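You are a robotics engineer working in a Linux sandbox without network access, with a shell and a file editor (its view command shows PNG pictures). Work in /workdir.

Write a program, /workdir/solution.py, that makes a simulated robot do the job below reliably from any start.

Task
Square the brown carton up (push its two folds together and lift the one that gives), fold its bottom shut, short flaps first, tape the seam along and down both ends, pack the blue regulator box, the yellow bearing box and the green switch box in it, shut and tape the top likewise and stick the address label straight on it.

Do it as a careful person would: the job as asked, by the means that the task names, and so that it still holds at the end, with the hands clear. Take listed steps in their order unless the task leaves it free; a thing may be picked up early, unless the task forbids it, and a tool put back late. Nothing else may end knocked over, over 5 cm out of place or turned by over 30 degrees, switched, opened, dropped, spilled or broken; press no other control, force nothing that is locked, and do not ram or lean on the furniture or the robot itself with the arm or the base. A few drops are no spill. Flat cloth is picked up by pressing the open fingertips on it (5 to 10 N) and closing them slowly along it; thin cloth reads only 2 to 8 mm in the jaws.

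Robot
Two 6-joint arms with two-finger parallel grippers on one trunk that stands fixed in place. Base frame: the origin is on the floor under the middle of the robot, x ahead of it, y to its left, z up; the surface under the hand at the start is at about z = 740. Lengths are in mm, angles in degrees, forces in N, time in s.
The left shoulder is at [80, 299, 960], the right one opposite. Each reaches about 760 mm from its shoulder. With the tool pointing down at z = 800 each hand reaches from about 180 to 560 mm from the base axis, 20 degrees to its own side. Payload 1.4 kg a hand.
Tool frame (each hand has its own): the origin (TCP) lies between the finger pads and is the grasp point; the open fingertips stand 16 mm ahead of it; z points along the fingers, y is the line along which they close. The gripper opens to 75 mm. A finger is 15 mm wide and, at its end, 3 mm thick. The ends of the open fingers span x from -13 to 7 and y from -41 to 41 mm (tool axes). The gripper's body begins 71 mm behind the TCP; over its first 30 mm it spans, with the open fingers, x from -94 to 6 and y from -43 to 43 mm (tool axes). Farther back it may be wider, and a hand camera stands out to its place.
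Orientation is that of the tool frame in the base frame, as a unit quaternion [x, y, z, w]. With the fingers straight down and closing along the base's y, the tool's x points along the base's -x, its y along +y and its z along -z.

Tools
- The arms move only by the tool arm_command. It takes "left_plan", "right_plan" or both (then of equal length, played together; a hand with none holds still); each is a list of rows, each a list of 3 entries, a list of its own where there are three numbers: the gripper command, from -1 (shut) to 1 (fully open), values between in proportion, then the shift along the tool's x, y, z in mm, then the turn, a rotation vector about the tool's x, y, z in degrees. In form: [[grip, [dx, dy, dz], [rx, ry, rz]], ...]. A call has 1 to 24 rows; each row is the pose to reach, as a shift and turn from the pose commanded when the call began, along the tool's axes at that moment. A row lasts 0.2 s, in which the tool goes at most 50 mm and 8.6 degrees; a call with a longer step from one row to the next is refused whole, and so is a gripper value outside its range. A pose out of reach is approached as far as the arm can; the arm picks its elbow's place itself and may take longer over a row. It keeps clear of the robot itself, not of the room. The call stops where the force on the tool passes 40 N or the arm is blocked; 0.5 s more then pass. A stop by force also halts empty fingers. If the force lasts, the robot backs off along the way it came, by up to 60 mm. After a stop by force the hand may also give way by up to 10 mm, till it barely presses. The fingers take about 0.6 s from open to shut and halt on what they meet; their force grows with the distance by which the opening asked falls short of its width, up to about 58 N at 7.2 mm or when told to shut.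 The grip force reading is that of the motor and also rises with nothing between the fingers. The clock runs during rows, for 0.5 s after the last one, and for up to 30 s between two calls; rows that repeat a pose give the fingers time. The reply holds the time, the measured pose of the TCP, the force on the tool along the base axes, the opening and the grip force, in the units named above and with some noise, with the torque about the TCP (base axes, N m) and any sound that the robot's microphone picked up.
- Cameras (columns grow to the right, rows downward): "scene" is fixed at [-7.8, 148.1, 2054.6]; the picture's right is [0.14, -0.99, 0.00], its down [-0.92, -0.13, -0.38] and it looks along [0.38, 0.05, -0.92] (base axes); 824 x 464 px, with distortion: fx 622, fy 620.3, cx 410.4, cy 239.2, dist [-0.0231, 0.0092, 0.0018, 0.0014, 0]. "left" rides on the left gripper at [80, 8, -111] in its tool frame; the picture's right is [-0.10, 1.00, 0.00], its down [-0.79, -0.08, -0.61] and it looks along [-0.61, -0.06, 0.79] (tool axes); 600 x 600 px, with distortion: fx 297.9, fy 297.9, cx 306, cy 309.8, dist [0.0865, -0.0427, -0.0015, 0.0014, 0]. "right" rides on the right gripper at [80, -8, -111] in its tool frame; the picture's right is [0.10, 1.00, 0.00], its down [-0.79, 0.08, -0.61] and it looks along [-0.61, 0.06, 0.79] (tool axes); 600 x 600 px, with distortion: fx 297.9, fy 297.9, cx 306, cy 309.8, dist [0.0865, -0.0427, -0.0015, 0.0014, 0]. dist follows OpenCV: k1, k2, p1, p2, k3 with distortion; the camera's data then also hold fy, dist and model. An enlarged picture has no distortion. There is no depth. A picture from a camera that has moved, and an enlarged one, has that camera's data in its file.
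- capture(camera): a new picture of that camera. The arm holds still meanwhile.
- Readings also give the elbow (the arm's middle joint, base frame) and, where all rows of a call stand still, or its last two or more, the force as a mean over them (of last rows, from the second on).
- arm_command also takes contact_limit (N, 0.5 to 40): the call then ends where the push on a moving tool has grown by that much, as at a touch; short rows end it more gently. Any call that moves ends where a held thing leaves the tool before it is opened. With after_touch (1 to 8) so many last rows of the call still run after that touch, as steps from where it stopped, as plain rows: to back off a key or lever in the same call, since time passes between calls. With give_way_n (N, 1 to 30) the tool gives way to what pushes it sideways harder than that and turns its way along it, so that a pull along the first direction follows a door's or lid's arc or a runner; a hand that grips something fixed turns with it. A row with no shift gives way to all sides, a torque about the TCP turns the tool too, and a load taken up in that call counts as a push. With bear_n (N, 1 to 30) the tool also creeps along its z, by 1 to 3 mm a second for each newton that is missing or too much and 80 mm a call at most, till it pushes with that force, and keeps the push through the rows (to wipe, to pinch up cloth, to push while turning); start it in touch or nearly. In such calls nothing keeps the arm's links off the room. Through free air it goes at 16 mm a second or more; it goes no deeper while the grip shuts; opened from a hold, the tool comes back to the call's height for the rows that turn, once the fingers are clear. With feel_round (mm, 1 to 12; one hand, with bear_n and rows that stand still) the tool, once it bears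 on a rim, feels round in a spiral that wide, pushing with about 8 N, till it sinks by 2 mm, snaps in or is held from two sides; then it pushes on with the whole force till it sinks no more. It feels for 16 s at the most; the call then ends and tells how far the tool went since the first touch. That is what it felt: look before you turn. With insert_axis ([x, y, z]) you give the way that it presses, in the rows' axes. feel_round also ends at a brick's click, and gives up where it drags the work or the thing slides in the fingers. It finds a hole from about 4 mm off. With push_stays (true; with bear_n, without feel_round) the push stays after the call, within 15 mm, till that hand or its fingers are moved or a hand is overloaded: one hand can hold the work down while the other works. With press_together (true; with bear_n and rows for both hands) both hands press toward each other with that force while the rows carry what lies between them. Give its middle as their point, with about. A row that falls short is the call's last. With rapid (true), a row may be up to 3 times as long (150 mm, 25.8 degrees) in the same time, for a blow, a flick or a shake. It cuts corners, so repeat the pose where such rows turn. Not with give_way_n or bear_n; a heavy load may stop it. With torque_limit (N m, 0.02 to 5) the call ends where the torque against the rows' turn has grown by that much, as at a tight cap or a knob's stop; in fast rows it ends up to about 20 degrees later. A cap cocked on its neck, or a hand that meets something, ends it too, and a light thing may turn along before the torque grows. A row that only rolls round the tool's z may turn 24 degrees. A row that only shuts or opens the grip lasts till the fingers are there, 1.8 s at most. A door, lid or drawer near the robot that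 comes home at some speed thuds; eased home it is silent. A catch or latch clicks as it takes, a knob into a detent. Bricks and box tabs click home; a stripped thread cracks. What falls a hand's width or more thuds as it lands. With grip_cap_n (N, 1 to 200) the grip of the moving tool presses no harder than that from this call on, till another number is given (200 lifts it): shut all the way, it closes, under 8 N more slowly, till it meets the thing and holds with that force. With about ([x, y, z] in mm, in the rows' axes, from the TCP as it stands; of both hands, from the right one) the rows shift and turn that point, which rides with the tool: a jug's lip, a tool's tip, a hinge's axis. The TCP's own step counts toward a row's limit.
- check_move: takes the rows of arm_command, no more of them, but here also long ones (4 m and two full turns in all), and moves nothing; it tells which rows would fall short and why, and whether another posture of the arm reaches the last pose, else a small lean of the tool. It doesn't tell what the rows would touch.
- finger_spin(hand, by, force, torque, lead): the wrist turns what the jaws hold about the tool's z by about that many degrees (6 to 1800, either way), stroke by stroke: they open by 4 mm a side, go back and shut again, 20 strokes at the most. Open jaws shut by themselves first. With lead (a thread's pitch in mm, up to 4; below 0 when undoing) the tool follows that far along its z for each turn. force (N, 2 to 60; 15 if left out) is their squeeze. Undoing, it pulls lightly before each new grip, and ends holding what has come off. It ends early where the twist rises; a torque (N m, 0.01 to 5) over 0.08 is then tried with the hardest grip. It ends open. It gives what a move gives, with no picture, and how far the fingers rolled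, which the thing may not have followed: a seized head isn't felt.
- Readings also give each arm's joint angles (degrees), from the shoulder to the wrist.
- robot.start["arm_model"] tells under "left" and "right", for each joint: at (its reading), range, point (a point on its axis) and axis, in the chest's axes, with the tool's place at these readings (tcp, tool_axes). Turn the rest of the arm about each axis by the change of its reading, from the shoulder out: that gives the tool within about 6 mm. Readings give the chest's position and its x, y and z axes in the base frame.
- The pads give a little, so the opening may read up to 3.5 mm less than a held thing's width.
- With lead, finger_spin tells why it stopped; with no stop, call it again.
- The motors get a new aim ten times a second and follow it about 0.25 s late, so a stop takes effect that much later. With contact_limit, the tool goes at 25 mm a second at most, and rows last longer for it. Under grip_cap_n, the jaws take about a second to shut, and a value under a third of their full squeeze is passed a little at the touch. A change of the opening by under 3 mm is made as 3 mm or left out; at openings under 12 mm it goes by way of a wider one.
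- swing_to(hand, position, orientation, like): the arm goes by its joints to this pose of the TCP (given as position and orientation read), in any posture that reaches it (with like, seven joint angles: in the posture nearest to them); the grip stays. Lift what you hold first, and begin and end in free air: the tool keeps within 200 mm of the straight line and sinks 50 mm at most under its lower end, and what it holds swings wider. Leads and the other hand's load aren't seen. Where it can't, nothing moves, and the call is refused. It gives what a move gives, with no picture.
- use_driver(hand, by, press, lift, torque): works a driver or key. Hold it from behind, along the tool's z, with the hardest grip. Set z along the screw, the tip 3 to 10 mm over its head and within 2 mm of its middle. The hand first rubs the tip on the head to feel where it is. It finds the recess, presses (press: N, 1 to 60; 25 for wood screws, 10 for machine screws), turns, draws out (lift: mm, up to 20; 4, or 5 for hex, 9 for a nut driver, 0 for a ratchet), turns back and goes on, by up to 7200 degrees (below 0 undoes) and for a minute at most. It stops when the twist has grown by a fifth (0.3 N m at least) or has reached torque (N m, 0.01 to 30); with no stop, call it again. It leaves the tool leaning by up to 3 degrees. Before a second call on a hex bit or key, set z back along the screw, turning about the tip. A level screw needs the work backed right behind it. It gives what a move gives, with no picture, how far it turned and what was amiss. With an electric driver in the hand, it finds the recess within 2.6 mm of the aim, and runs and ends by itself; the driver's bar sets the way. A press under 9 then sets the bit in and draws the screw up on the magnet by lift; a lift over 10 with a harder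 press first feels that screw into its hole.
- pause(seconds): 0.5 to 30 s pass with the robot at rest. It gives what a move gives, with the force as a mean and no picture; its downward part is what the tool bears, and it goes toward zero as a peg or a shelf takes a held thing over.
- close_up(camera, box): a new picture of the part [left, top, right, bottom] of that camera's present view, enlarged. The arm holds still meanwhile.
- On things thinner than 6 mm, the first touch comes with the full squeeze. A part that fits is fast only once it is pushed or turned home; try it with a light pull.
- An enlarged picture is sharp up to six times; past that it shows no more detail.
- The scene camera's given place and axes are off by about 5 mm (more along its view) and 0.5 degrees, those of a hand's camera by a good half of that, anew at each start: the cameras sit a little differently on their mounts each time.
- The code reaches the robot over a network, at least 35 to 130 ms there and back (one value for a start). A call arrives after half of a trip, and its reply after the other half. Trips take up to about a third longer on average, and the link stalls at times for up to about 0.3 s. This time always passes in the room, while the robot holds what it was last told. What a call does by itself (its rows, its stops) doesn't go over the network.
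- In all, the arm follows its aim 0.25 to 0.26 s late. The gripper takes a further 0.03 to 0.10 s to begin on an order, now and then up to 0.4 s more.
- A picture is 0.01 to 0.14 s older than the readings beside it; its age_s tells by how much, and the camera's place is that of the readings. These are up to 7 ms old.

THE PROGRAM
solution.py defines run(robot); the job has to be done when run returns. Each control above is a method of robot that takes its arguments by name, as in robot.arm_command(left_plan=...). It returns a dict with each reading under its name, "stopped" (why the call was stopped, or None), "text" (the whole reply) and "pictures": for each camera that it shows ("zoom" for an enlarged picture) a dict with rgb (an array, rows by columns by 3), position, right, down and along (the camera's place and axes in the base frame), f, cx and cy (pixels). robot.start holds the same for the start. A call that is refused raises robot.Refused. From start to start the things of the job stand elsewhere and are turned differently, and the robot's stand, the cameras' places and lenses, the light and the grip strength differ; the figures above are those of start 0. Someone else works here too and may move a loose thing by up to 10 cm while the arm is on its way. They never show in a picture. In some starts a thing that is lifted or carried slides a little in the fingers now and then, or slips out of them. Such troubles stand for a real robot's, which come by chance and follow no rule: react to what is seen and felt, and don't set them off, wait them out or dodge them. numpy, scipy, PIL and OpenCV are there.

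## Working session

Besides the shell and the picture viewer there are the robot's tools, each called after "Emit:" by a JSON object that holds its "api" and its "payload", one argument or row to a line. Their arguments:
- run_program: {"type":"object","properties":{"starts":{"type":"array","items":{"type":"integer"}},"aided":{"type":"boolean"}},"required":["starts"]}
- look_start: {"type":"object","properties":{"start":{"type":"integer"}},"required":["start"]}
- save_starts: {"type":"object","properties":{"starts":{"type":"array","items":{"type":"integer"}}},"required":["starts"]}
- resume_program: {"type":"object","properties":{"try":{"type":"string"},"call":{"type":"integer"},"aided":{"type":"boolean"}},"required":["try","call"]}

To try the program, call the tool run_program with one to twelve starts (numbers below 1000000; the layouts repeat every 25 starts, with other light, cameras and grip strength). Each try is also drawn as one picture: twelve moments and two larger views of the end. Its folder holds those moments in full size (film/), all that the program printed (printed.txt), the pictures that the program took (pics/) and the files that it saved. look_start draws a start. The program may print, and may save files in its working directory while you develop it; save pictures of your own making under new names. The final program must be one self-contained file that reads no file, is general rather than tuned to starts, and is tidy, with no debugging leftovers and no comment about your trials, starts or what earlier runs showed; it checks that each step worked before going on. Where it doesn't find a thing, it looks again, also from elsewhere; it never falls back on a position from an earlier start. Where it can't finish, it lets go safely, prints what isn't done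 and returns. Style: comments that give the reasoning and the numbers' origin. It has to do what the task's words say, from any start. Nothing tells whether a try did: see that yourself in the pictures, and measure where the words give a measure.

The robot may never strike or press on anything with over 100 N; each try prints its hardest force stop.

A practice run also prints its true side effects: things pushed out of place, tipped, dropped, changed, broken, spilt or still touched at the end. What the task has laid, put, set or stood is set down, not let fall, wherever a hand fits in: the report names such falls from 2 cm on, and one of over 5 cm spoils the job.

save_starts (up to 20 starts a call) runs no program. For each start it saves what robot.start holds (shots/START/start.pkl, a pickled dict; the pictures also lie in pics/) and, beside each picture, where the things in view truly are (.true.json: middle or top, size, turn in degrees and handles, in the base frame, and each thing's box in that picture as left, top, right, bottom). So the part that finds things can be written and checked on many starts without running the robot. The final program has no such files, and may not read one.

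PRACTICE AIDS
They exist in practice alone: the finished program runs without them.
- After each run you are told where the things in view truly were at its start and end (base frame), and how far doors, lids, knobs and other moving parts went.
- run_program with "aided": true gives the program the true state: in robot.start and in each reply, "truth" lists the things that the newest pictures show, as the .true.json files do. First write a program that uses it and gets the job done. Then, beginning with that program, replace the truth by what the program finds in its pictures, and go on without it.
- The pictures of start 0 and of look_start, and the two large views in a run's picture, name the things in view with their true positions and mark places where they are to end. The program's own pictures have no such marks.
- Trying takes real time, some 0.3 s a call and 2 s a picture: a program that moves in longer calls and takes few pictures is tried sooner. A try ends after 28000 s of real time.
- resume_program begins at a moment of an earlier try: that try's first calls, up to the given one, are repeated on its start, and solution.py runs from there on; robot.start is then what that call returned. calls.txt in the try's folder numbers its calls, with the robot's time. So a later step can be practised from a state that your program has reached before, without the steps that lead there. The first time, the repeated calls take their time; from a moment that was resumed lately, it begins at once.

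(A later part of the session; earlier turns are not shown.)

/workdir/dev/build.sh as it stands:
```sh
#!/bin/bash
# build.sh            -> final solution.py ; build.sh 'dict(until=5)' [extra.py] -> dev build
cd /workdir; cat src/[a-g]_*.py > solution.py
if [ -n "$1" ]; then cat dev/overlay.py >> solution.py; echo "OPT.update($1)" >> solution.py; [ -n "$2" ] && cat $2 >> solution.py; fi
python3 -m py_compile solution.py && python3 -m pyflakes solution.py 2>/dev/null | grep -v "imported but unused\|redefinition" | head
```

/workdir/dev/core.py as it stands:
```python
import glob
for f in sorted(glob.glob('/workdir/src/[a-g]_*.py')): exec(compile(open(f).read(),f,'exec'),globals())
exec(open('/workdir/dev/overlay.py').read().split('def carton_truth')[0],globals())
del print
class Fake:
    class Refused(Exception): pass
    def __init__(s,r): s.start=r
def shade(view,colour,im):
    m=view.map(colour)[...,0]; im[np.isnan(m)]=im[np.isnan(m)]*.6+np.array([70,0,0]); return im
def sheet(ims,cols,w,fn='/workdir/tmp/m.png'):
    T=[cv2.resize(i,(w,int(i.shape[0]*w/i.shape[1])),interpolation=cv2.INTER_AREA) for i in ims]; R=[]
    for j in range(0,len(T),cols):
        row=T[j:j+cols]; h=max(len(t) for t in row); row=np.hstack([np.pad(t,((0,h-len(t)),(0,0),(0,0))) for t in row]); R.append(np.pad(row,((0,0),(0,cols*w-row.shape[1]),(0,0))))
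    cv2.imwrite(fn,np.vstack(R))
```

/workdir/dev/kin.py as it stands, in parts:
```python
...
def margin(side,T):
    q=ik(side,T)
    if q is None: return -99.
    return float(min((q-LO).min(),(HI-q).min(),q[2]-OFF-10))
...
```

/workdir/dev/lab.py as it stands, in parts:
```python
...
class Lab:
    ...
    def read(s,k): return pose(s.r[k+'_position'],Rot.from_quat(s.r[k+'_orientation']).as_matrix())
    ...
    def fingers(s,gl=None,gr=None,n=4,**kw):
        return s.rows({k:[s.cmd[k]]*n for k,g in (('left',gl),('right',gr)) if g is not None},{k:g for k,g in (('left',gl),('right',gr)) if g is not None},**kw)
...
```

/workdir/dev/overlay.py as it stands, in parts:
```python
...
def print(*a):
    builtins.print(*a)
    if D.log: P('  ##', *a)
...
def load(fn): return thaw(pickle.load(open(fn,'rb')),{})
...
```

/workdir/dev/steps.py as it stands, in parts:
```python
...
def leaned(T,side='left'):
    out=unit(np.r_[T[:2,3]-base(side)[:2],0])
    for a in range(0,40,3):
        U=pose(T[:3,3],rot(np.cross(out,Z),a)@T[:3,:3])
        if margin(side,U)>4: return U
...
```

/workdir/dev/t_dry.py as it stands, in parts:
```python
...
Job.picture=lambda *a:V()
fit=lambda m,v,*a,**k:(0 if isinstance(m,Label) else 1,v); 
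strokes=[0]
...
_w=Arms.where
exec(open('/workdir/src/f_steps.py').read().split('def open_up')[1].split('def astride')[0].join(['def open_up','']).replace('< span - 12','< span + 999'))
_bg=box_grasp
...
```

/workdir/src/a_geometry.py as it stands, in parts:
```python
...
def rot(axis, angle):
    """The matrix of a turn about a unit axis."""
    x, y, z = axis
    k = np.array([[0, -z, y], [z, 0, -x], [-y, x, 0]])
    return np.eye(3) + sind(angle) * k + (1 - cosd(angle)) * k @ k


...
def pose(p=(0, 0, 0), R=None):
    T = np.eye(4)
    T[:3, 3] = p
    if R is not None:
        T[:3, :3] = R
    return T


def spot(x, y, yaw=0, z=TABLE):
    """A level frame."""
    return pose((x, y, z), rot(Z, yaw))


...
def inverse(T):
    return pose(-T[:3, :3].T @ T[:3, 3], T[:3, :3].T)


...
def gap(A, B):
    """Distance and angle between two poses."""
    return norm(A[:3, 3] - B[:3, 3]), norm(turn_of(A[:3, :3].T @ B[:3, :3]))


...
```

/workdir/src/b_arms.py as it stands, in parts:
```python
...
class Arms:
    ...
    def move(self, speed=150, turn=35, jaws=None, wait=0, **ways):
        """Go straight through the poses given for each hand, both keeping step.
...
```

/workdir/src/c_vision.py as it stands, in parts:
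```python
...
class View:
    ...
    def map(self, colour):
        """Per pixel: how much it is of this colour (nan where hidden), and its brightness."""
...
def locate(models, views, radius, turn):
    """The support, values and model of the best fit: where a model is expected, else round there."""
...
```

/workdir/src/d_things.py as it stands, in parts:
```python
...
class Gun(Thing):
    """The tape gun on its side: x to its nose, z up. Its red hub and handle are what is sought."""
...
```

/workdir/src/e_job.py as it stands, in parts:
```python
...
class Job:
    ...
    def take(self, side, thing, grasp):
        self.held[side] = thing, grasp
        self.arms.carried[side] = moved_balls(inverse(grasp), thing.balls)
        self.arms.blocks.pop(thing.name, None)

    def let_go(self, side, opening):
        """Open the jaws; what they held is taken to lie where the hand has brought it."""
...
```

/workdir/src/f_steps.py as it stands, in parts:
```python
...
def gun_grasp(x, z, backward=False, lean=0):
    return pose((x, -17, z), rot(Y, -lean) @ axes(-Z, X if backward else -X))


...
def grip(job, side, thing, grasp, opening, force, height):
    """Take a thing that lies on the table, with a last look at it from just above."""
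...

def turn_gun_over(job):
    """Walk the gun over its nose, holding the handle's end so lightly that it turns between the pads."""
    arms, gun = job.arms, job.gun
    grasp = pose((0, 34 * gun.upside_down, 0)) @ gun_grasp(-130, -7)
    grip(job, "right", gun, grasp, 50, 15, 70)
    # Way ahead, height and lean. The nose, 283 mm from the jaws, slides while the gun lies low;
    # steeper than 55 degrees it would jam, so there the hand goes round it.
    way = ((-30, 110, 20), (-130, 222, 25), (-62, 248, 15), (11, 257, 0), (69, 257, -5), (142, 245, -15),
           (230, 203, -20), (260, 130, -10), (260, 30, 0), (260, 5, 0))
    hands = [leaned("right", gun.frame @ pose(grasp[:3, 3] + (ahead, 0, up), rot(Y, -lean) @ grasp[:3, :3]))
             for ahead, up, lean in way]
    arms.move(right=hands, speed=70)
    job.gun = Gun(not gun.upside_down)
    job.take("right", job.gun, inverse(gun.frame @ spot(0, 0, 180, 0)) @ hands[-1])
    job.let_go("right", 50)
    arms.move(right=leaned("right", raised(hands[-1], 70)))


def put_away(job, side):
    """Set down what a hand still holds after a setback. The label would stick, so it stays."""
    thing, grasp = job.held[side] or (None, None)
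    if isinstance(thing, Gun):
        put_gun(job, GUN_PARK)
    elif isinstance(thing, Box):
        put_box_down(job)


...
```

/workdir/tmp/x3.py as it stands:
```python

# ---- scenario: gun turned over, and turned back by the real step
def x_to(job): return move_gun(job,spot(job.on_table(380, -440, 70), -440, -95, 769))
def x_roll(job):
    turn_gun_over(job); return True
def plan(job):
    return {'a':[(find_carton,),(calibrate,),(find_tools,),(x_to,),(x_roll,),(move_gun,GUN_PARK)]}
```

```bash
cd /workdir; for s in 4 11 17; do grep -a -A40 "x_roll" runs/088_start$s/log.txt | cut -c1-180; echo; done
```

```text
STEP 64 t=94 [4] x_roll  #0
    66 grip:1322 r tip[ 375 -310  818] e[-1  1  2] r[ 0 -0  0] F[-3  1  0] o49.9
  see 68 Gun#0 sr s=0.91 [ 381.5 -442.1  -94.7] (0.2s) TRUE [398.0, -432.0, 769.0] yaw-94 tilt0
    69 grip:1325 r tip[ 379 -313  811] e[4 2 5] r[ 0 -1  0] F[-1  0  2] o49.9
    70 grip:1326 r tip[ 378 -313  749] e[3 1 3] r[ 0 -1  0] F[0 1 2] o49.9
    71 grip:1326 r tip[ 376 -313  746] e[3 2 3] r[ 0 -1  0] F[-0  1  2] o49.9
    72 grip:1327 r tip[ 376 -314  746] e[3 1 2] r[ 0 -1  0] F[-1  1  3] o22.3
     margin right -6 [ 385.8 -181.6  984. ] [ 24.3  23.5  74.9  94.3 111.7 121.5]
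    75 turn_gun_over:1396 r tip[ 349 -574  764] e[-4 -1 13] r[0 0 0] F[-2 -2  6] o22.0
    76 let_go:1217 r tip[ 353 -574  756] e[-0 -1  5] r[-0 -0 -0] F[-2  1  1] o49.9
    77 turn_gun_over:1400 r tip[ 351 -571  816] e[-3  2 -5] r[ 1  1 -0] F[-0  1 -2] o49.9
STEP 78 t=131 [5] move_gun  #0
    80 gun_is_at:1348 r tip[ 289 -254 1030] e[ 2 -3  1] r[-1  0 -1] F[-0 -2  0] o49.9
  see 81 Gun#0 s s=0.55 [ 378.  -463.6   84.9] (0.3s) TRUE [393.0, -449.0, 767.0] yaw87 tilt176
STEP 82 t=140 [5] right_gun  #0
  see 83 Gun#0 s s=0.65 [ 377.9 -463.6   84.7] (0.3s) TRUE [393.0, -449.0, 767.0] yaw87 tilt176
    85 grip:1322 r tip[ 355 -517  824] e[-0  3  4] r[ 0 -0  1] F[-4  4  1] o49.9
  see 87 Gun#0 sr s=0.56 [ 376.1 -462.    84.2] (0.3s) TRUE [393.0, -449.0, 767.0] yaw87 tilt176
    88 grip:1325 r tip[ 356 -520  816] e[ 3 -1  7] r[-0 -1  1] F[ 2 -1  1] o49.9
    89 grip:1326 r tip[ 356 -521  755] e[ 3 -2  5] r[-0 -1  1] F[ 1 -1  1] o49.9
    90 grip:1326 r tip[ 354 -518  751] e[ 3 -1  5] r[-0 -1  0] F[ 1 -1  1] o49.9
    91 grip:1327 r tip[ 352 -518  749] e[ 1 -0  3] r[-0 -0  0] F[-2  2  1] o21.7
    92 take_gun:1335 r tip[ 351 -516  791] e[ -7  -4 -16] r[-2  3  0] F[ 1 -1 -6] o21.7
    94 put_gun:1340 r tip[ 403 -385  794] e[ -3   8 -13] r[ 3  1 -0] F[-0 -2 -5] o21.7
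    95 put_gun:1341 r tip[ 403 -382  753] e[1 0 3] r[ 0 -1 -0] F[-2  0  3] o21.7
    96 let_go:1217 r tip[ 403 -382  753] e[1 1 3] r[ 0 -1 -0] F[ 0 -1  1] o49.9
    97 put_gun:1343 r tip[ 398 -382  815] e[-4  1 -5] r[ 0  1 -0] F[ 0 -0 -3] o49.9
STEP 98 t=171 [5] right_gun  #1
    99 gun_is_at:1348 r tip[ 287 -252 1029] e[ 1 -1  1] r[-1 -1  0] F[ 2 -2  3] o49.9
  see 100 Gun#0 s s=0.87 [ 385.5 -442.1  -94.8] (0.1s) TRUE [400.0, -431.0, 767.0] yaw-94 tilt176
    102 grip:1322 r tip[ 411 -317  819] e[-2 -0  3] r[ 0 -0  0] F[-2  0  2] o49.9
  see 104 Gun#0 sr s=0.92 [ 384.6 -440.4  -94.6] (0.1s) TRUE [400.0, -431.0, 767.0] yaw-94 tilt176
    105 grip:1325 r tip[ 415 -315  811] e[ 3 -0  5] r[ 0 -1 -0] F[-2  0  1] o49.9
    106 grip:1326 r tip[ 415 -316  750] e[ 3 -1  4] r[ 0 -1 -0] F[-0  0  2] o49.9
    107 grip:1326 r tip[ 412 -315  748] e[ 2 -1  4] r[ 0 -1 -0] F[ 0 -1  2] o49.9
    108 grip:1327 r tip[ 411 -315  747] e[ 2 -1  4] r[ 0 -0 -0] F[-1  0  2] o22.0
     margin right -10 [ 422.4 -182.6  984. ] [ 22.   32.   62.3  97.5 112.2 118.9]
     !! 111 stopped in row 21 (right hand): the arm was blocked; the commanded pose is now the measured one
    111 turn_gun_over:1396 r tip[ 493 -601  897] e[ 92 -23 151] r[ -3 -31   3] F[-1  3  1] o33.8
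  ## right_gun: the arm stopped: stopped in row 21 (right hand): the arm was blocked; the commanded pose is now the measured one
STOPPED

STEP 64 t=93 [4] x_roll  #0
    66 grip:1322 r tip[ 383 -310  817] e[-2  0  1] r[ 0 -0  0] F[-1  0 -0] o49.9
  see 68 Gun#0 sr s=0.93 [ 389.1 -440.2  -95.1] (0.2s) TRUE [391.0, -443.0, 769.0] yaw-96 tilt0
    69 grip:1325 r tip[ 388 -312  810] e[4 0 4] r[ 0 -1  0] F[-0  0  2] o49.9
    70 grip:1326 r tip[ 387 -312  749] e[ 3 -0  3] r[ 0 -1  0] F[-0  1  2] o49.9
    71 grip:1326 r tip[ 384 -311  747] e[3 1 3] r[ 0 -1  0] F[0 0 3] o49.9
    72 grip:1327 r tip[ 384 -312  747] e[3 0 3] r[ 0 -1  0] F[ 1 -0  2] o22.1
     margin right -7 [ 395.5 -179.7  984. ] [ 23.9  26.   71.4  95.4 111.7 121.6]
    75 turn_gun_over:1396 r tip[ 356 -572  766] e[-4 -1 15] r[1 1 0] F[-4  0  7] o21.8
    76 let_go:1217 r tip[ 361 -577  760] e[ 1 -6  9] r[-1 -1 -0] F[-1  1  4] o49.9
    77 turn_gun_over:1400 r tip[ 356 -570  816] e[-4  0 -5] r[ 1  1 -0] F[-0  0 -2] o49.9
STEP 78 t=130 [5] move_gun  #0
    80 gun_is_at:1348 r tip[ 289 -254 1030] e[ 2 -3  2] r[-0 -0 -1] F[ 2 -3  2] o49.9
  see 81 Gun#0 s s=0.70 [ 384.4 -456.8   84.6] (0.1s) TRUE [384.0, -463.0, 767.0] yaw84 tilt176
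STEP 82 t=139 [5] right_gun  #0
  see 83 Gun#0 s s=0.69 [ 384.6 -456.7   84.6] (0.3s) TRUE [384.0, -463.0, 767.0] yaw84 tilt176
    85 grip:1322 r tip[ 363 -513  822] e[1 1 2] r[ 0 -0  0] F[ 1  1 -0] o49.9
  see 87 Gun#0 sr s=0.57 [ 381.8 -463.3   84.2] (0.3s) TRUE [384.0, -463.0, 767.0] yaw84 tilt176
    88 grip:1325 r tip[ 363 -520  813] e[ 4 -0  3] r[-0 -1  0] F[ 1 -1  1] o49.9
    89 grip:1326 r tip[ 362 -521  754] e[ 4 -1  4] r[-0 -1  0] F[-1  0  2] o49.9
    90 grip:1326 r tip[ 361 -520  751] e[ 5 -0  4] r[-0 -1  0] F[1 0 1] o49.9
    91 grip:1327 r tip[ 359 -521  751] e[ 3 -1  4] r[-0 -0  0] F[ 1 -0  1] o21.8
    92 take_gun:1335 r tip[ 357 -518  790] e[ -7  -4 -16] r[-2  2  0] F[ 2 -1 -6] o21.8
    94 put_gun:1340 r tip[ 413 -384  792] e[ -3   8 -15] r[ 3  1 -0] F[ 3 -0 -5] o21.8
    95 put_gun:1341 r tip[ 414 -384  754] e[ 3 -1  4] r[ 0 -1 -0] F[ 1 -0  2] o21.8
    96 let_go:1217 r tip[ 414 -384  754] e[ 3 -1  4] r[ 0 -1 -0] F[-1  0  2] o49.9
    97 put_gun:1343 r tip[ 409 -384  815] e[-2 -1 -5] r[ 0  1 -0] F[ 0  0 -2] o49.9
STEP 98 t=170 [5] right_gun  #1
    99 gun_is_at:1348 r tip[ 290 -253 1030] e[ 3 -2  1] r[-1 -1  0] F[ 1 -1  1] o49.9
  see 100 Gun#0 s s=0.93 [ 393.3 -447.3  -95.4] (0.1s) TRUE [393.0, -448.0, 767.0] yaw-96 tilt176
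    102 grip:1322 r tip[ 421 -324  819] e[-1 -1  3] r[ 0 -0 -0] F[-3 -1  3] o49.9
  see 104 Gun#0 sr s=0.90 [ 392.9 -445.9  -95. ] (0.2s) TRUE [393.0, -448.0, 767.0] yaw-96 tilt176
    105 grip:1325 r tip[ 422 -323  812] e[ 1 -2  6] r[ 0 -1 -0] F[ 1 -1  2] o49.9
    106 grip:1326 r tip[ 423 -322  751] e[ 2 -1  5] r[ 0 -1 -0] F[-2 -0  2] o49.9
    107 grip:1326 r tip[ 422 -322  747] e[ 2 -2  5] r[ 0 -1 -0] F[ 2 -1  0] o49.9
    108 grip:1327 r tip[ 421 -322  746] e[ 1 -2  4] r[ 0 -1 -0] F[-0 -2  2] o22.1
     margin right -10 [ 432.7 -188.4  984. ] [ 20.7  34.1  58.9  98.4 112.4 118. ]
     !! 111 stopped in row 22 (right hand): the arm was blocked; the commanded pose is now the measured one
    111 turn_gun_over:1396 r tip[ 506 -611  891] e[101 -31 138] r[ -4 -33   1] F[-6  6  1] o38.1
  ## right_gun: the arm stopped: stopped in row 22 (right hand): the arm was blocked; the commanded pose is now the measured one
STOPPED

STEP 62 t=91 [4] x_roll  #0
    64 grip:1322 r tip[ 426 -314  819] e[-3 -1  3] r[0 0 0] F[-6  1  1] o49.8
  see 66 Gun#0 sr s=0.90 [ 433.  -443.   -94.2] (0.2s) TRUE [446.0, -441.0, 769.0] yaw-94 tilt0
    67 grip:1325 r tip[ 428 -315  813] e[ 3 -0  7] r[-0 -1 -0] F[-0  0  2] o49.8
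    68 grip:1326 r tip[ 428 -316  750] e[ 3 -1  5] r[-0 -1 -0] F[1 1 3] o49.8
    69 grip:1326 r tip[ 426 -315  746] e[ 2 -0  4] r[ 0 -1 -0] F[ 1 -0  1] o49.8
    70 grip:1327 r tip[ 424 -316  745] e[ 1 -1  2] r[-0 -0 -0] F[-2  0  1] o22.0
     margin right -11 [ 435.1 -182.4  984. ] [ 21.4  35.3  57.   99.1 112.4 117.8]
    73 turn_gun_over:1396 r tip[ 403 -573  769] e[-4  1 18] r[0 0 1] F[-2  0  6] o21.9
    74 let_go:1217 r tip[ 407 -577  758] e[ 0 -3  7] r[-0 -1  0] F[-0  1  0] o49.9
    75 turn_gun_over:1400 r tip[ 404 -574  815] e[-2  0 -6] r[1 1 0] F[-2  2 -2] o49.9
STEP 76 t=128 [5] move_gun  #0
    78 gun_is_at:1348 r tip[ 288 -254 1029] e[ 1 -3  0] r[-0  0 -1] F[ 2 -1  2] o49.9
  see 79 Gun#0 s s=0.46 [ 429.7 -475.6   84.9] (0.3s) TRUE [439.0, -468.0, 767.0] yaw86 tilt176
    80 find:1178 r tip[ 419 -437  937] e[1 1 1] r[ 0 -0  1] F[-6  3 -2] o49.9
  see 82 Gun#0 sr s=0.48 [ 429.7 -476.1   85.7] (0.5s) TRUE [439.0, -468.0, 767.0] yaw86 tilt176
    83 find:1178 r tip[ 299 -436  934] e[ 1  1 -2] r[0 0 0] F[ 4 -1  2] o49.9
  see 85 Gun#0 sr s=0.57 [ 429.3 -475.1   85.9] (0.5s) TRUE [439.0, -468.0, 767.0] yaw86 tilt176
STEP 86 t=146 [5] right_gun  #0
    87 gun_is_at:1348 r tip[ 288 -253 1030] e[ 1 -2  1] r[-1  0 -1] F[ 1 -2  2] o49.9
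  see 88 Gun#0 s s=0.46 [ 429.7 -475.6   84.9] (0.3s) TRUE [439.0, -468.0, 767.0] yaw86 tilt176
    89 find:1178 r tip[ 419 -468  937] e[-0  2  1] r[-0 -1  1] F[-7  3 -3] o49.9
  see 91 Gun#0 sr s=0.51 [ 429.2 -475.9   85.8] (0.5s) TRUE [439.0, -468.0, 767.0] yaw86 tilt176
    92 grip:1322 r tip[ 409 -535  825] e[ 1 -1  5] r[-1 -1  1] F[1 0 2] o49.9
  see 94 Gun#0 sr s=0.57 [ 427.7 -472.9   84.4] (0.3s) TRUE [439.0, -468.0, 767.0] yaw86 tilt176
    95 grip:1325 r tip[ 404 -530  811] e[-1 -1  1] r[-0 -0  0] F[ 3 -2  0] o49.9
    96 grip:1326 r tip[ 408 -533  756] e[ 2 -3  6] r[-1 -1  0] F[ 2 -1  1] o49.9
    97 grip:1326 r tip[ 406 -531  751] e[ 2 -4  6] r[-1 -1  0] F[ 2 -2  1] o49.9
    98 grip:1327 r tip[ 403 -529  749] e[-0 -2  3] r[-0 -0  0] F[ 2 -2  2] o21.8
    99 take_gun:1335 r tip[ 403 -529  788] e[ -8  -6 -20] r[-2  3 -0] F[ 1 -1 -7] o21.8
    101 put_gun:1340 r tip[ 454 -384  791] e[ -4   8 -18] r[ 4  1 -0] F[ 4  0 -6] o21.8
    102 put_gun:1341 r tip[ 454 -383  753] e[ 1 -1  3] r[ 1 -0 -0] F[2 1 0] o21.8
    103 let_go:1217 r tip[ 454 -383  753] e[ 1 -1  3] r[ 0 -0 -0] F[-0 -0  1] o49.8
    104 put_gun:1343 r tip[ 448 -384  815] e[-5 -2 -5] r[ 0  1 -0] F[-2  1 -2] o49.8
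STEP 105 t=183 [5] right_gun  #1
    106 gun_is_at:1348 r tip[ 289 -255 1028] e[ 3 -4 -1] r[-1 -0  0] F[1 0 2] o49.8
  see 107 Gun#0 s s=0.86 [ 435.1 -447.3  -95.3] (0.1s) TRUE [445.0, -444.0, 767.0] yaw-95 tilt176
    109 grip:1322 r tip[ 461 -323  820] e[-3 -1  4] r[ 0 -0  0] F[-4  1 -0] o49.8
  see 111 Gun#0 sr s=0.91 [ 433.5 -447.2  -94.9] (0.1s) TRUE [445.0, -444.0, 767.0] yaw-95 tilt176
    112 grip:1325 r tip[ 464 -323  813] e[ 2 -1  8] r[ 0 -1 -0] F[ 2 -1  2] o49.8
    113 grip:1326 r tip[ 463 -323  751] e[ 2 -1  5] r[ 0 -1 -0] F[-2 -0  2] o49.8
```

```bash
cd /workdir; python3 - <<'E'
s=open('src/f_steps.py').read()
a=s.index('def turn_gun_over(job):'); b=s.index('def put_away(job, side):')
new='''def turn_gun_over(job):
    """Turn the gun end over end by its handle's end, 283 mm from the nose.

    Under 15 N it swings between the pads; the hardest grip carries it past the vertical.
    """
    def hand(ahead, up, lean):
        return leaned("right", gun.frame @ pose(grasp[:3, 3] + (ahead, 0, up), rot(Y, -lean) @ grasp[:3, :3]))

    arms, gun = job.arms, job.gun
    grasp = pose((0, 34 * gun.upside_down, 0)) @ gun_grasp(-130, -7)
    grip(job, "right", gun, grasp, 50, 15, 70)
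    arms.move(right=[hand(-10, 110, 15), hand(0, 220, 25), hand(50, 285, 25)], speed=80)
    arms.fingers("right", 0, 200)
    arms.move(right=[hand(100, 285, 0), hand(170, 250, -25), hand(230, 185, -25)], speed=80)
    arms.fingers("right", 0, 15)
    arms.move(right=[hand(260, 130, -10), hand(260, 30, 0), hand(260, 8, 0)], speed=60)
    job.gun = Gun(not gun.upside_down)
    job.take("right", job.gun, inverse(gun.frame @ spot(0, 0, 180, 0)) @ hand(260, 8, 0))
    job.let_go("right", 50)
    arms.move(right=hand(260, 80, 0))


'''
open('src/f_steps.py','w').write(s[:a]+new+s[b:])
E
cat > tmp/t6.py <<'E'
exec(open('/workdir/dev/core.py').read())
way = ((0,0,0),(-10, 110, 15),(0, 220, 25),(50, 285, 25),(100, 285, 0),(170, 250, -25),(230, 185, -25),(260, 130, -10),(260, 8, 0),(260,80,0))
for x in 380,400,435:
    G=spot(x,-440,-95,769); ud=1
    grasp = pose((0, 34*ud, 0)) @ gun_grasp(-130, -7)
    H=[G @ pose(grasp[:3, 3] + (ahead, 0, up), rot(Y, -lean) @ grasp[:3, :3]) for ahead, up, lean in way]
    print(x,[round(margin('right',leaned('right',T))) for T in H],[round(gap(T,leaned('right',T))[1]) for T in H],H[-1][:2,3])
E
python3 tmp/t6.py; dev/build.sh 'dict(strict=1)' tmp/x3.py
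```

```text
380 [32, 23, 9, 5, 9, 6, 9, 6, 39, 27] [0, 0, 3, 9, 12, 18, 15, 0, 0, 0] [ 385.6 -571. ]
400 [32, 23, 7, 9, 8, 5, 7, 9, 36, 24] [0, 0, 3, 12, 12, 18, 15, 3, 0, 0] [ 405.6 -571. ]
435 [31, 23, 8, 6, 10, 7, 8, 8, 30, 17] [0, 0, 6, 12, 15, 21, 18, 6, 0, 0] [ 440.6 -571. ]
```

Emit:
{"api": "run_program", "payload": {
  "starts": [4,11,17],
  "aided": true
}}

```text
start 4: the program ran to its end; ended at 262 s after 145 calls; force stops 0; side effects: none; picture: runs/089_start4/film.png
truly, at the start (base frame, mm): brown carton middle [405.0, 175.0, 742.0], turned -90.0 degrees; blue regulator box middle [514.0, 395.0, 760.0], turned -141.0 degrees; brown carton inside top [360.0, 175.0, 828.0], turned -90.0 degrees; yellow bearing box middle [368.0, 415.0, 755.0], turned -110.0 degrees; green switch box middle [628.0, 382.0, 757.0], turned -116.0 degrees; address label middle [640.0, -60.0, 815.0], turned -90.0 degrees; brown carton back bottom flap middle [311.0, 5.0, 752.0], turned to 0.0 degrees (shut 90.0, open 0.0); brown carton left bottom flap middle [315.0, 210.0, 749.0], turned to 0.0 degrees (shut 90.0, open 0.0); brown carton back wall middle [405.0, 5.0, 752.0], turned to 178.0 degrees (shut 90.0, open 0.0); brown carton front bottom flap middle [311.0, 175.0, 742.0], turned to 0.0 degrees (shut 90.0, open 0.0); brown carton left wall middle [405.0, 210.0, 749.0], turned to 2.0 degrees (shut 90.0, open 0.0); brown carton back top flap middle [499.0, 5.0, 752.0], turned to 0.0 degrees (shut 90.0, open 0.0); brown carton left top flap middle [495.0, 210.0, 749.0], turned to 0.0 degrees (shut 90.0, open 0.0); brown carton front top flap middle [499.0, 175.0, 742.0], turned to 0.0 degrees (shut 90.0, open 0.0); red tape gun middle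 [449.0, -246.0, 769.0], turned 10.0 degrees; label feeder middle [666.0, -60.0, 777.0], turned -90.0 degrees
truly, at the end (base frame, mm): brown carton middle [405.0, 175.0, 742.0], turned -90.0 degrees; blue regulator box middle [514.0, 395.0, 760.0], turned -141.0 degrees; brown carton inside top [360.0, 175.0, 828.0], turned -90.0 degrees; yellow bearing box middle [368.0, 415.0, 755.0], turned -110.0 degrees; green switch box middle [628.0, 382.0, 757.0], turned -116.0 degrees; address label middle [640.0, -60.0, 815.0], turned -90.0 degrees; brown carton left bottom flap middle [315.0, 210.0, 749.0], turned to 0.0 degrees (shut 90.0, open 0.0); brown carton front bottom flap middle [311.0, 175.0, 742.0], turned to 0.0 degrees (shut 90.0, open 0.0); brown carton left wall middle [405.0, 210.0, 749.0], turned to 2.0 degrees (shut 90.0, open 0.0); brown carton left top flap middle [495.0, 210.0, 749.0], turned to 0.0 degrees (shut 90.0, open 0.0); brown carton right bottom flap middle [315.0, -30.0, 745.0], turned to -0.0 degrees (shut 90.0, open 0.0); brown carton front top flap middle [499.0, 175.0, 742.0], turned to 0.0 degrees (shut 90.0, open 0.0); red tape gun middle [450.0, -463.0, 769.0], turned -89.0 degrees; brown carton right wall middle [405.0, -30.0, 745.0], turned to 2.0 degrees (shut 90.0, open 0.0); brown carton back bottom flap middle [311.0, 5.0, 752.0], turned to 0.0 degrees (shut 90.0, open 0.0); brown carton back wall middle [405.0, 5.0, 752.0], turned to 178.0 degrees (shut 90.0, open 0.0)
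truly, parts that move: brown carton back bottom flap turns from 90 (shut) to 0 (open) degrees: 0 at the start, 0 to 0 on the way, 0 at the end; brown carton left bottom flap turns from 90 (shut) to 0 (open) degrees: 0 at the start, 0 to 0 on the way, 0 at the end; brown carton back wall turns from 90 (shut) to 0 (open) degrees: 178 at the start, 178 to 178 on the way, 178 at the end; brown carton front bottom flap turns from 90 (shut) to 0 (open) degrees: 0 at the start, 0 to 0 on the way, 0 at the end; brown carton left wall turns from 90 (shut) to 0 (open) degrees: 2 at the start, 2 to 2 on the way, 2 at the end; brown carton back top flap turns from 90 (shut) to 0 (open) degrees: 0 at the start, 0 to 0 on the way, 0 at the end; brown carton left top flap turns from 90 (shut) to 0 (open) degrees: 0 at the start, 0 to 0 on the way, 0 at the end; brown carton front top flap turns from 90 (shut) to 0 (open) degrees: 0 at the start, 0 to 0 on the way, 0 at the end

start 11: the program ran to its end; ended at 256 s after 143 calls; force stops 0; side effects: none; picture: runs/089_start11/film.png
truly, at the start (base frame, mm): brown carton middle [449.0, 219.0, 742.0], turned -73.0 degrees; blue regulator box middle [662.0, 455.0, 760.0], turned 147.0 degrees; brown carton inside top [406.0, 206.0, 828.0], turned -73.0 degrees; yellow bearing box middle [572.0, 426.0, 755.0], turned 93.0 degrees; green switch box middle [678.0, 338.0, 757.0], turned 36.0 degrees; address label middle [737.0, -72.0, 815.0], turned -65.0 degrees; brown carton back bottom flap middle [407.0, 29.0, 752.0], turned to 0.0 degrees (shut 90.0, open 0.0); brown carton right bottom flap middle [421.0, -4.0, 745.0], turned to -0.0 degrees (shut 90.0, open 0.0); brown carton front bottom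 flap middle [359.0, 192.0, 742.0], turned to 0.0 degrees (shut 90.0, open 0.0); brown carton left bottom flap middle [353.0, 227.0, 749.0], turned to 0.0 degrees (shut 90.0, open 0.0); brown carton back wall middle [497.0, 56.0, 752.0], turned to 178.0 degrees (shut 90.0, open 0.0); brown carton left wall middle [439.0, 252.0, 749.0], turned to 2.0 degrees (shut 90.0, open 0.0); brown carton left top flap middle [525.0, 278.0, 749.0], turned to 0.0 degrees (shut 90.0, open 0.0); brown carton front top flap middle [539.0, 245.0, 742.0], turned to 0.0 degrees (shut 90.0, open 0.0); brown carton back top flap middle [587.0, 82.0, 752.0], turned to 0.0 degrees (shut 90.0, open 0.0); red tape gun middle [505.0, -223.0, 769.0], turned 8.0 degrees
truly, at the end (base frame, mm): brown carton middle [449.0, 219.0, 742.0], turned -73.0 degrees; blue regulator box middle [662.0, 455.0, 760.0], turned 147.0 degrees; brown carton inside top [406.0, 206.0, 828.0], turned -73.0 degrees; yellow bearing box middle [572.0, 426.0, 755.0], turned 93.0 degrees; green switch box middle [678.0, 338.0, 757.0], turned 36.0 degrees; address label middle [737.0, -72.0, 815.0], turned -65.0 degrees; brown carton left bottom flap middle [353.0, 227.0, 749.0], turned to 0.0 degrees (shut 90.0, open 0.0); brown carton front bottom flap middle [359.0, 192.0, 742.0], turned to 0.0 degrees (shut 90.0, open 0.0); brown carton left wall middle [439.0, 252.0, 749.0], turned to 2.0 degrees (shut 90.0, open 0.0); brown carton left top flap middle [525.0, 278.0, 749.0], turned to 0.0 degrees (shut 90.0, open 0.0); red tape gun middle [431.0, -478.0, 769.0], turned -91.0 degrees; brown carton back bottom flap middle [407.0, 29.0, 752.0], turned to 0.0 degrees (shut 90.0, open 0.0); brown carton front top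 flap middle [539.0, 245.0, 742.0], turned to 0.0 degrees (shut 90.0, open 0.0); brown carton back wall middle [497.0, 56.0, 752.0], turned to 178.0 degrees (shut 90.0, open 0.0); brown carton right bottom flap middle [421.0, -4.0, 745.0], turned to -0.0 degrees (shut 90.0, open 0.0); brown carton right wall middle [507.0, 22.0, 745.0], turned to 2.0 degrees (shut 90.0, open 0.0)
truly, parts that move: brown carton back bottom flap turns from 90 (shut) to 0 (open) degrees: 0 at the start, 0 to 0 on the way, 0 at the end; brown carton right bottom flap turns from 90 (shut) to 0 (open) degrees: -0 at the start, -0 to -0 on the way, -0 at the end; brown carton front bottom flap turns from 90 (shut) to 0 (open) degrees: 0 at the start, 0 to 0 on the way, 0 at the end; brown carton left bottom flap turns from 90 (shut) to 0 (open) degrees: 0 at the start, 0 to 0 on the way, 0 at the end; brown carton back wall turns from 90 (shut) to 0 (open) degrees: 178 at the start, 178 to 178 on the way, 178 at the end; brown carton left wall turns from 90 (shut) to 0 (open) degrees: 2 at the start, 2 to 2 on the way, 2 at the end; brown carton left top flap turns from 90 (shut) to 0 (open) degrees: 0 at the start, 0 to 0 on the way, 0 at the end; brown carton front top flap turns from 90 (shut) to 0 (open) degrees: 0 at the start, 0 to 0 on the way, 0 at the end

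start 17: the program ran to its end; ended at 168 s after 103 calls; force stops 0; side effects: none; picture: runs/089_start17/film.png
truly, at the start (base frame, mm): brown carton middle [459.0, 203.0, 742.0], turned -78.0 degrees; blue regulator box middle [553.0, 502.0, 760.0], turned 19.0 degrees; brown carton inside top [415.0, 193.0, 828.0], turned -78.0 degrees; yellow bearing box middle [620.0, 359.0, 755.0], turned 168.0 degrees; green switch box middle [710.0, 410.0, 757.0], turned 107.0 degrees; address label middle [754.0, -70.0, 815.0], turned -79.0 degrees; brown carton left bottom flap middle [364.0, 218.0, 749.0], turned to 0.0 degrees (shut 90.0, open 0.0); brown carton back bottom flap middle [403.0, 17.0, 752.0], turned to 0.0 degrees (shut 90.0, open 0.0); brown carton front bottom flap middle [367.0, 183.0, 742.0], turned to 0.0 degrees (shut 90.0, open 0.0); brown carton left wall middle [451.0, 237.0, 749.0], turned to 2.0 degrees (shut 90.0, open 0.0); brown carton back wall middle [495.0, 37.0, 752.0], turned to 178.0 degrees (shut 90.0, open 0.0); brown carton left top flap middle [539.0, 256.0, 749.0], turned to 0.0 degrees (shut 90.0, open 0.0); brown carton front top flap middle [551.0, 223.0, 742.0], turned to 0.0 degrees (shut 90.0, open 0.0); brown carton back top flap middle [587.0, 57.0, 752.0], turned to 0.0 degrees (shut 90.0, open 0.0)
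truly, at the end (base frame, mm): blue regulator box middle [553.0, 502.0, 760.0], turned 19.0 degrees; brown carton inside top [415.0, 193.0, 828.0], turned -78.0 degrees; yellow bearing box middle [620.0, 359.0, 755.0], turned 168.0 degrees; green switch box middle [710.0, 410.0, 757.0], turned 107.0 degrees; address label middle [754.0, -70.0, 815.0], turned -79.0 degrees; red tape gun middle [433.0, -470.0, 767.0], turned 87.0 degrees; brown carton left bottom flap middle [364.0, 218.0, 749.0], turned to 0.0 degrees (shut 90.0, open 0.0); brown carton front bottom flap middle [367.0, 183.0, 742.0], turned to 0.0 degrees (shut 90.0, open 0.0); brown carton left wall middle [451.0, 237.0, 749.0], turned to 2.0 degrees (shut 90.0, open 0.0); brown carton left top flap middle [539.0, 256.0, 749.0], turned to 0.0 degrees (shut 90.0, open 0.0); brown carton back bottom flap middle [403.0, 17.0, 752.0], turned to 0.0 degrees (shut 90.0, open 0.0); brown carton front top flap middle [551.0, 223.0, 742.0], turned to 0.0 degrees (shut 90.0, open 0.0); brown carton back wall middle [495.0, 37.0, 752.0], turned to 178.0 degrees (shut 90.0, open 0.0); orange work shirt middle [853.0, -508.0, 784.0], its own corners (two of the hem, then the upper outer ends) [[861.0, -602.0, 743.0], [834.0, -497.0, 742.0], [981.0, -588.0, 752.0], [793.0, -577.0, 741.0]], the middle of its top edge [884.0, -398.0, 744.0], 12% lying open; shutter frame middle [570.0, -675.0, 431.0], turned -90.0 degrees
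truly, parts that move: brown carton left bottom flap turns from 90 (shut) to 0 (open) degrees: 0 at the start, 0 to 0 on the way, 0 at the end; brown carton back bottom flap turns from 90 (shut) to 0 (open) degrees: 0 at the start, 0 to 0 on the way, 0 at the end; brown carton front bottom flap turns from 90 (shut) to 0 (open) degrees: 0 at the start, 0 to 0 on the way, 0 at the end; brown carton left wall turns from 90 (shut) to 0 (open) degrees: 2 at the start, 2 to 2 on the way, 2 at the end; brown carton back wall turns from 90 (shut) to 0 (open) degrees: 178 at the start, 178 to 178 on the way, 178 at the end; brown carton left top flap turns from 90 (shut) to 0 (open) degrees: 0 at the start, 0 to 0 on the way, 0 at the end; brown carton front top flap turns from 90 (shut) to 0 (open) degrees: 0 at the start, 0 to 0 on the way, 0 at the end; brown carton back top flap turns from 90 (shut) to 0 (open) degrees: 0 at the start, 0 to 0 on the way, 0 at the end
right_gun: the arm stopped: stopped in row 4 (right hand): the held thing left the tool; the commanded pose is now the measured one
```

```bash
cd /workdir; grep -a -A60 "x_roll" runs/089_start17/log.txt | cut -c1-170; echo; grep -a "turn_gun_over\|see" runs/089_start4/log.txt | tail -22 | cut -c1-170
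```

```text
STEP 62 t=91 [4] x_roll  #0
    64 grip:1322 r tip[ 427 -312  818] e[-3 -0  2] r[0 0 0] F[-4 -0  1] o49.8
  see 66 Gun#0 sr s=0.91 [ 435.5 -442.5  -93.8] (0.1s) TRUE [448.0, -440.0, 769.0] yaw-94 tilt0
    67 grip:1325 r tip[ 431 -315  813] e[ 4 -0  7] r[ 0 -1  0] F[2 0 2] o49.8
    68 grip:1326 r tip[ 429 -314  750] e[2 0 5] r[ 0 -1  0] F[ 1 -0  2] o49.8
    69 grip:1326 r tip[ 428 -315  747] e[2 0 4] r[ 0 -1  0] F[1 1 2] o49.8
    70 grip:1327 r tip[ 426 -314  745] e[1 1 2] r[ 0 -0  0] F[-0  0  2] o22.0
    71 turn_gun_over:1396 r tip[ 414 -364 1012] e[ -8   7 -22] r[2 5 1] F[ 7  1 -2] o22.0
    72 turn_gun_over:1397 r tip[ 415 -364 1013] e[ -7   6 -21] r[2 5 1] F[ 4  0 -3] o21.8
    73 turn_gun_over:1398 r tip[ 416 -524  943] e[ 3 13 11] r[ 3 -1 -1] F[-5  7 -1] o21.9
    74 turn_gun_over:1399 r tip[ 414 -531  938] e[1 6 7] r[ 1 -1 -1] F[0 1 1] o21.9
    75 turn_gun_over:1400 r tip[ 406 -574  770] e[-4 -0 16] r[1 0 0] F[ 0 -2  7] o21.9
    76 let_go:1217 r tip[ 411 -576  762] e[ 1 -2  8] r[-0 -1  0] F[-1  0  2] o49.9
    77 turn_gun_over:1404 r tip[ 408 -572  816] e[ -2   1 -10] r[ 1  1 -0] F[-1  1 -1] o49.9
STEP 78 t=128 [5] move_gun  #0
    80 gun_is_at:1348 r tip[ 288 -253 1029] e[ 2 -2  0] r[-0  0 -0] F[ 2 -6  3] o49.9
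  see 81 Gun#0 s s=0.49 [ 432.7 -473.4   85. ] (0.3s) TRUE [442.0, -465.0, 767.0] yaw86 tilt176
    82 find:1178 r tip[ 420 -436  939] e[-1  2  3] r[ 0 -1  1] F[-6  2 -2] o49.9
  see 84 Gun#0 sr s=0.49 [ 432.6 -473.9   85.8] (0.5s) TRUE [442.0, -465.0, 767.0] yaw86 tilt176
    85 find:1178 r tip[ 303 -437  935] e[ 1  0 -2] r[0 0 0] F[ 5 -2  2] o49.9
  see 87 Gun#0 sr s=0.54 [ 432.1 -472.9   85.9] (0.5s) TRUE [442.0, -465.0, 767.0] yaw86 tilt176
STEP 88 t=147 [5] right_gun  #0
    89 gun_is_at:1348 r tip[ 288 -252 1030] e[ 1 -2  1] r[-0  0 -1] F[ 1 -0  1] o49.9
  see 90 Gun#0 s s=0.48 [ 432.4 -472.8   85.3] (0.3s) TRUE [442.0, -465.0, 767.0] yaw86 tilt176
    91 find:1178 r tip[ 424 -467  941] e[1 1 5] r[-0 -1  0] F[-6  3 -3] o49.9
  see 93 Gun#0 sr s=0.50 [ 432.3 -475.    85.8] (0.6s) TRUE [442.0, -465.0, 767.0] yaw86 tilt176
    94 grip:1322 r tip[ 415 -534  825] e[ 4 -1  5] r[-1 -1  0] F[ 3 -3  1] o49.9
  see 96 Gun#0 sr s=0.60 [ 430.8 -470.5   84.5] (0.3s) TRUE [442.0, -465.0, 767.0] yaw86 tilt176
    97 grip:1325 r tip[ 410 -529  809] e[ 1 -1 -0] r[-0  0  0] F[ 1 -0  0] o49.9
    98 grip:1326 r tip[ 410 -530  756] e[ 2 -2  6] r[-1 -1  0] F[-2 -0  1] o49.9
    99 grip:1326 r tip[ 408 -528  751] e[ 1 -1  5] r[-1 -1  0] F[-3  3  1] o49.9
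    100 grip:1327 r tip[ 406 -526  750] e[-1  0  4] r[-0 -0  0] F[ 0 -1  1] o21.8
     !! 101 stopped in row 4 (right hand): the held thing left the tool; the commanded pose is now the measured one
    101 take_gun:1335 r tip[ 410 -520  802] e[-5  1 -6] r[-0  1 -0] F[ 1 -0 -2] o0.0
  ## right_gun: the arm stopped: stopped in row 4 (right hand): the held thing left the tool; the commanded pose is now the measured one
STOPPED

    73 turn_gun_over:1396 r tip[ 366 -361 1018] e[ -4   8 -16] r[2 4 1] F[ 4  2 -4] o22.0
    74 turn_gun_over:1397 r tip[ 366 -362 1019] e[ -5   8 -15] r[2 4 1] F[ 1  1 -4] o21.7
    75 turn_gun_over:1398 r tip[ 360 -520  943] e[ 2 15 11] r[ 5 -1 -2] F[-3  6  0] o21.7
    76 turn_gun_over:1399 r tip[ 358 -530  936] e[1 6 4] r[ 1 -0 -1] F[-2  3 -1] o22.0
    77 turn_gun_over:1400 r tip[ 349 -572  765] e[-5 -0 10] r[1 0 1] F[-4  2  4] o22.0
    79 turn_gun_over:1404 r tip[ 352 -574  821] e[-2 -2 -5] r[1 0 0] F[-0  1 -2] o49.9
  see 83 Gun#0 s s=0.50 [ 378.1 -461.3   84.8] (0.3s) TRUE [394.0, -446.0, 767.0] yaw86 tilt176
  see 85 Gun#0 s s=0.46 [ 378.1 -461.    84.8] (0.3s) TRUE [394.0, -446.0, 767.0] yaw86 tilt176
  see 88 Gun#0 sr s=0.53 [ 378.5 -464.    85.5] (0.5s) TRUE [394.0, -446.0, 767.0] yaw86 tilt176
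  see 91 Gun#0 sr s=0.57 [ 376.4 -459.5   84.1] (0.3s) TRUE [394.0, -446.0, 767.0] yaw86 tilt176
  see 104 Gun#0 s s=0.87 [ 385.6 -446.6  -95.3] (0.1s) TRUE [400.0, -435.0, 767.0] yaw-94 tilt176
  see 108 Gun#0 sr s=0.92 [ 384.9 -444.8  -94.9] (0.2s) TRUE [400.0, -435.0, 767.0] yaw-94 tilt176
    113 turn_gun_over:1396 r tip[ 407 -368 1017] e[ -0   8 -17] r[2 3 0] F[-0  0 -8] o22.0
    114 turn_gun_over:1397 r tip[ 406 -370 1018] e[ -1   6 -16] r[2 3 0] F[ 0  0 -5] o21.7
    115 turn_gun_over:1398 r tip[ 395 -526  955] e[ 0 15 23] r[ 4 -3  1] F[-7  7  2] o21.7
    116 turn_gun_over:1399 r tip[ 399 -536  947] e[ 4  6 16] r[ 1 -3  1] F[-3  2  2] o22.0
    117 turn_gun_over:1400 r tip[ 397 -590  760] e[  7 -11   7] r[-2 -2 -1] F[0 1 3] o22.3
    119 turn_gun_over:1404 r tip[ 389 -580  818] e[-1 -1 -8] r[ 0  1 -0] F[-0  0 -1] o50.2
  see 123 Gun#0 s s=0.69 [ 398.5 -468.9   84. ] (0.2s) TRUE [414.0, -458.0, 769.0] yaw84 tilt0
  see 125 Gun#0 s s=0.70 [ 398.5 -468.8   84.1] (0.1s) TRUE [414.0, -458.0, 769.0] yaw84 tilt0
  see 128 Gun#0 sr s=0.79 [ 396.7 -469.4   82.4] (0.1s) TRUE [414.0, -458.0, 769.0] yaw84 tilt0
  see 142 Gun#0 s s=0.90 [ 434.3 -471.   -89.4] (0.1s) TRUE [450.0, -463.0, 769.0] yaw-89 tilt0
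```

```bash
cd /workdir; cat > tmp/t7.py <<'E'
exec(open('/workdir/dev/core.py').read())
import sys,time
from multiprocessing import Pool
def one(f):
    d=load(f); g=d['models'][0]
    if type(g).__name__!='Gun' or d['turn']!=180 or d['radius']>300: return None
    t=d['truth'].get('red tape gun')
    s,v,m=locate([Gun(False,g.values),Gun(True,g.values)],d['views'],200,180)
    s0,v0,m0=locate([Gun(False,g.values)],d['views'],200,180)
    return f[-24:],''.join(w.camera[0] for w in d['views']),m.upside_down,round(s,2),round(s0,2),np.round(v-v0), t and t['tilt']
fs=[]
for lg in sorted(glob.glob('/workdir/runs/08[15]_start*/log.txt')+glob.glob('/workdir/runs/079_start*/log.txt')):
    for l in open(lg,errors='ignore'):
        if l.startswith('  see') and ' Gun#' in l: fs.append(lg.replace('log.txt','v%04d.pkl'%int(l.split()[1])))
fs=[f for f in fs if os.path.exists(f)]; print(len(fs))
with Pool(os.cpu_count()) as p: R=[r for r in p.map(one,fs) if r]
print(len(R),'upside',sum(r[2] for r in R))
for r in R:
    if r[2] or r[3]<0.5 or abs(r[5]).max()>3: print(*r)
E
nproc; time timeout 280 python3 tmp/t7.py
```

```text
2
292
161 upside 0
ns/079_start47/v0251.pkl s False 0.0 0.0 [0. 0. 0.] None
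ns/079_start47/v0357.pkl s False 0.0 0.0 [0. 0. 0.] None
ns/081_start33/v0061.pkl s False 0.0 0.0 [0. 0. 0.] 0
ns/081_start33/v0251.pkl s False 0.0 0.0 [0. 0. 0.] None
ns/081_start33/v0357.pkl s False 0.0 0.0 [0. 0. 0.] None
ns/081_start33/v0728.pkl s False 0.0 0.0 [0. 0. 0.] 0
ns/081_start33/v0834.pkl s False 0.0 0.0 [0. 0. 0.] 0
ns/081_start33/v0955.pkl s False 0.0 0.0 [0. 0. 0.] 0
real	0m19.801s
user	0m34.850s
sys	0m0.409s
```

```bash
cd /workdir; sed -i 's/^fit=lambda m,v,\*a,\*\*k:(0 if isinstance(m,Label) else 1,v); /fit=lambda m,v,*a,**k:(0 if isinstance(m,Label) else 1,v); V.hidden=np.zeros(3)/' dev/t_dry.py; for s in 3 12 17; do (timeout 200 python3 dev/t_dry.py $s 2>&1 | grep -a "label\|UNFIN\|Error\|Trace\|robot time\|layout" | cut -c1-200 > tmp/dry$s.txt &) ; done; sleep 45; cat tmp/dry3.txt tmp/dry12.txt tmp/dry17.txt
```

```text
layout 3 edge None C [405. 175.   0.] L [640. -60.   0.] gun [ 449. -246.   10.] [ 434.  361. -102.] [611. 244.  71.] [613. 419.  91.]
arms 24:label_offset:830 -1
arms 24:stick_label:863 -19
robot time 1147.6000000000001
layout 12 edge None C [491. 317. -27.] L [725. -22.  -2.] gun [ 499. -168.   21.] [617. 525.  84.] [675. 432.  85.] [410. 519.   2.]
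arms 24:label_offset:830 -1
arms 24:stick_label:863 -19
robot time 1124.8
layout 17 edge None C [459. 202.  12.] L [754. -70.  11.] gun [ 500 -220   10] [553. 502.  19.] [620. 359. 168.] [710. 410. 107.]
arms 24:label_offset:830 -1
arms 24:stick_label:863 -30
robot time 1115.6000000000001
```

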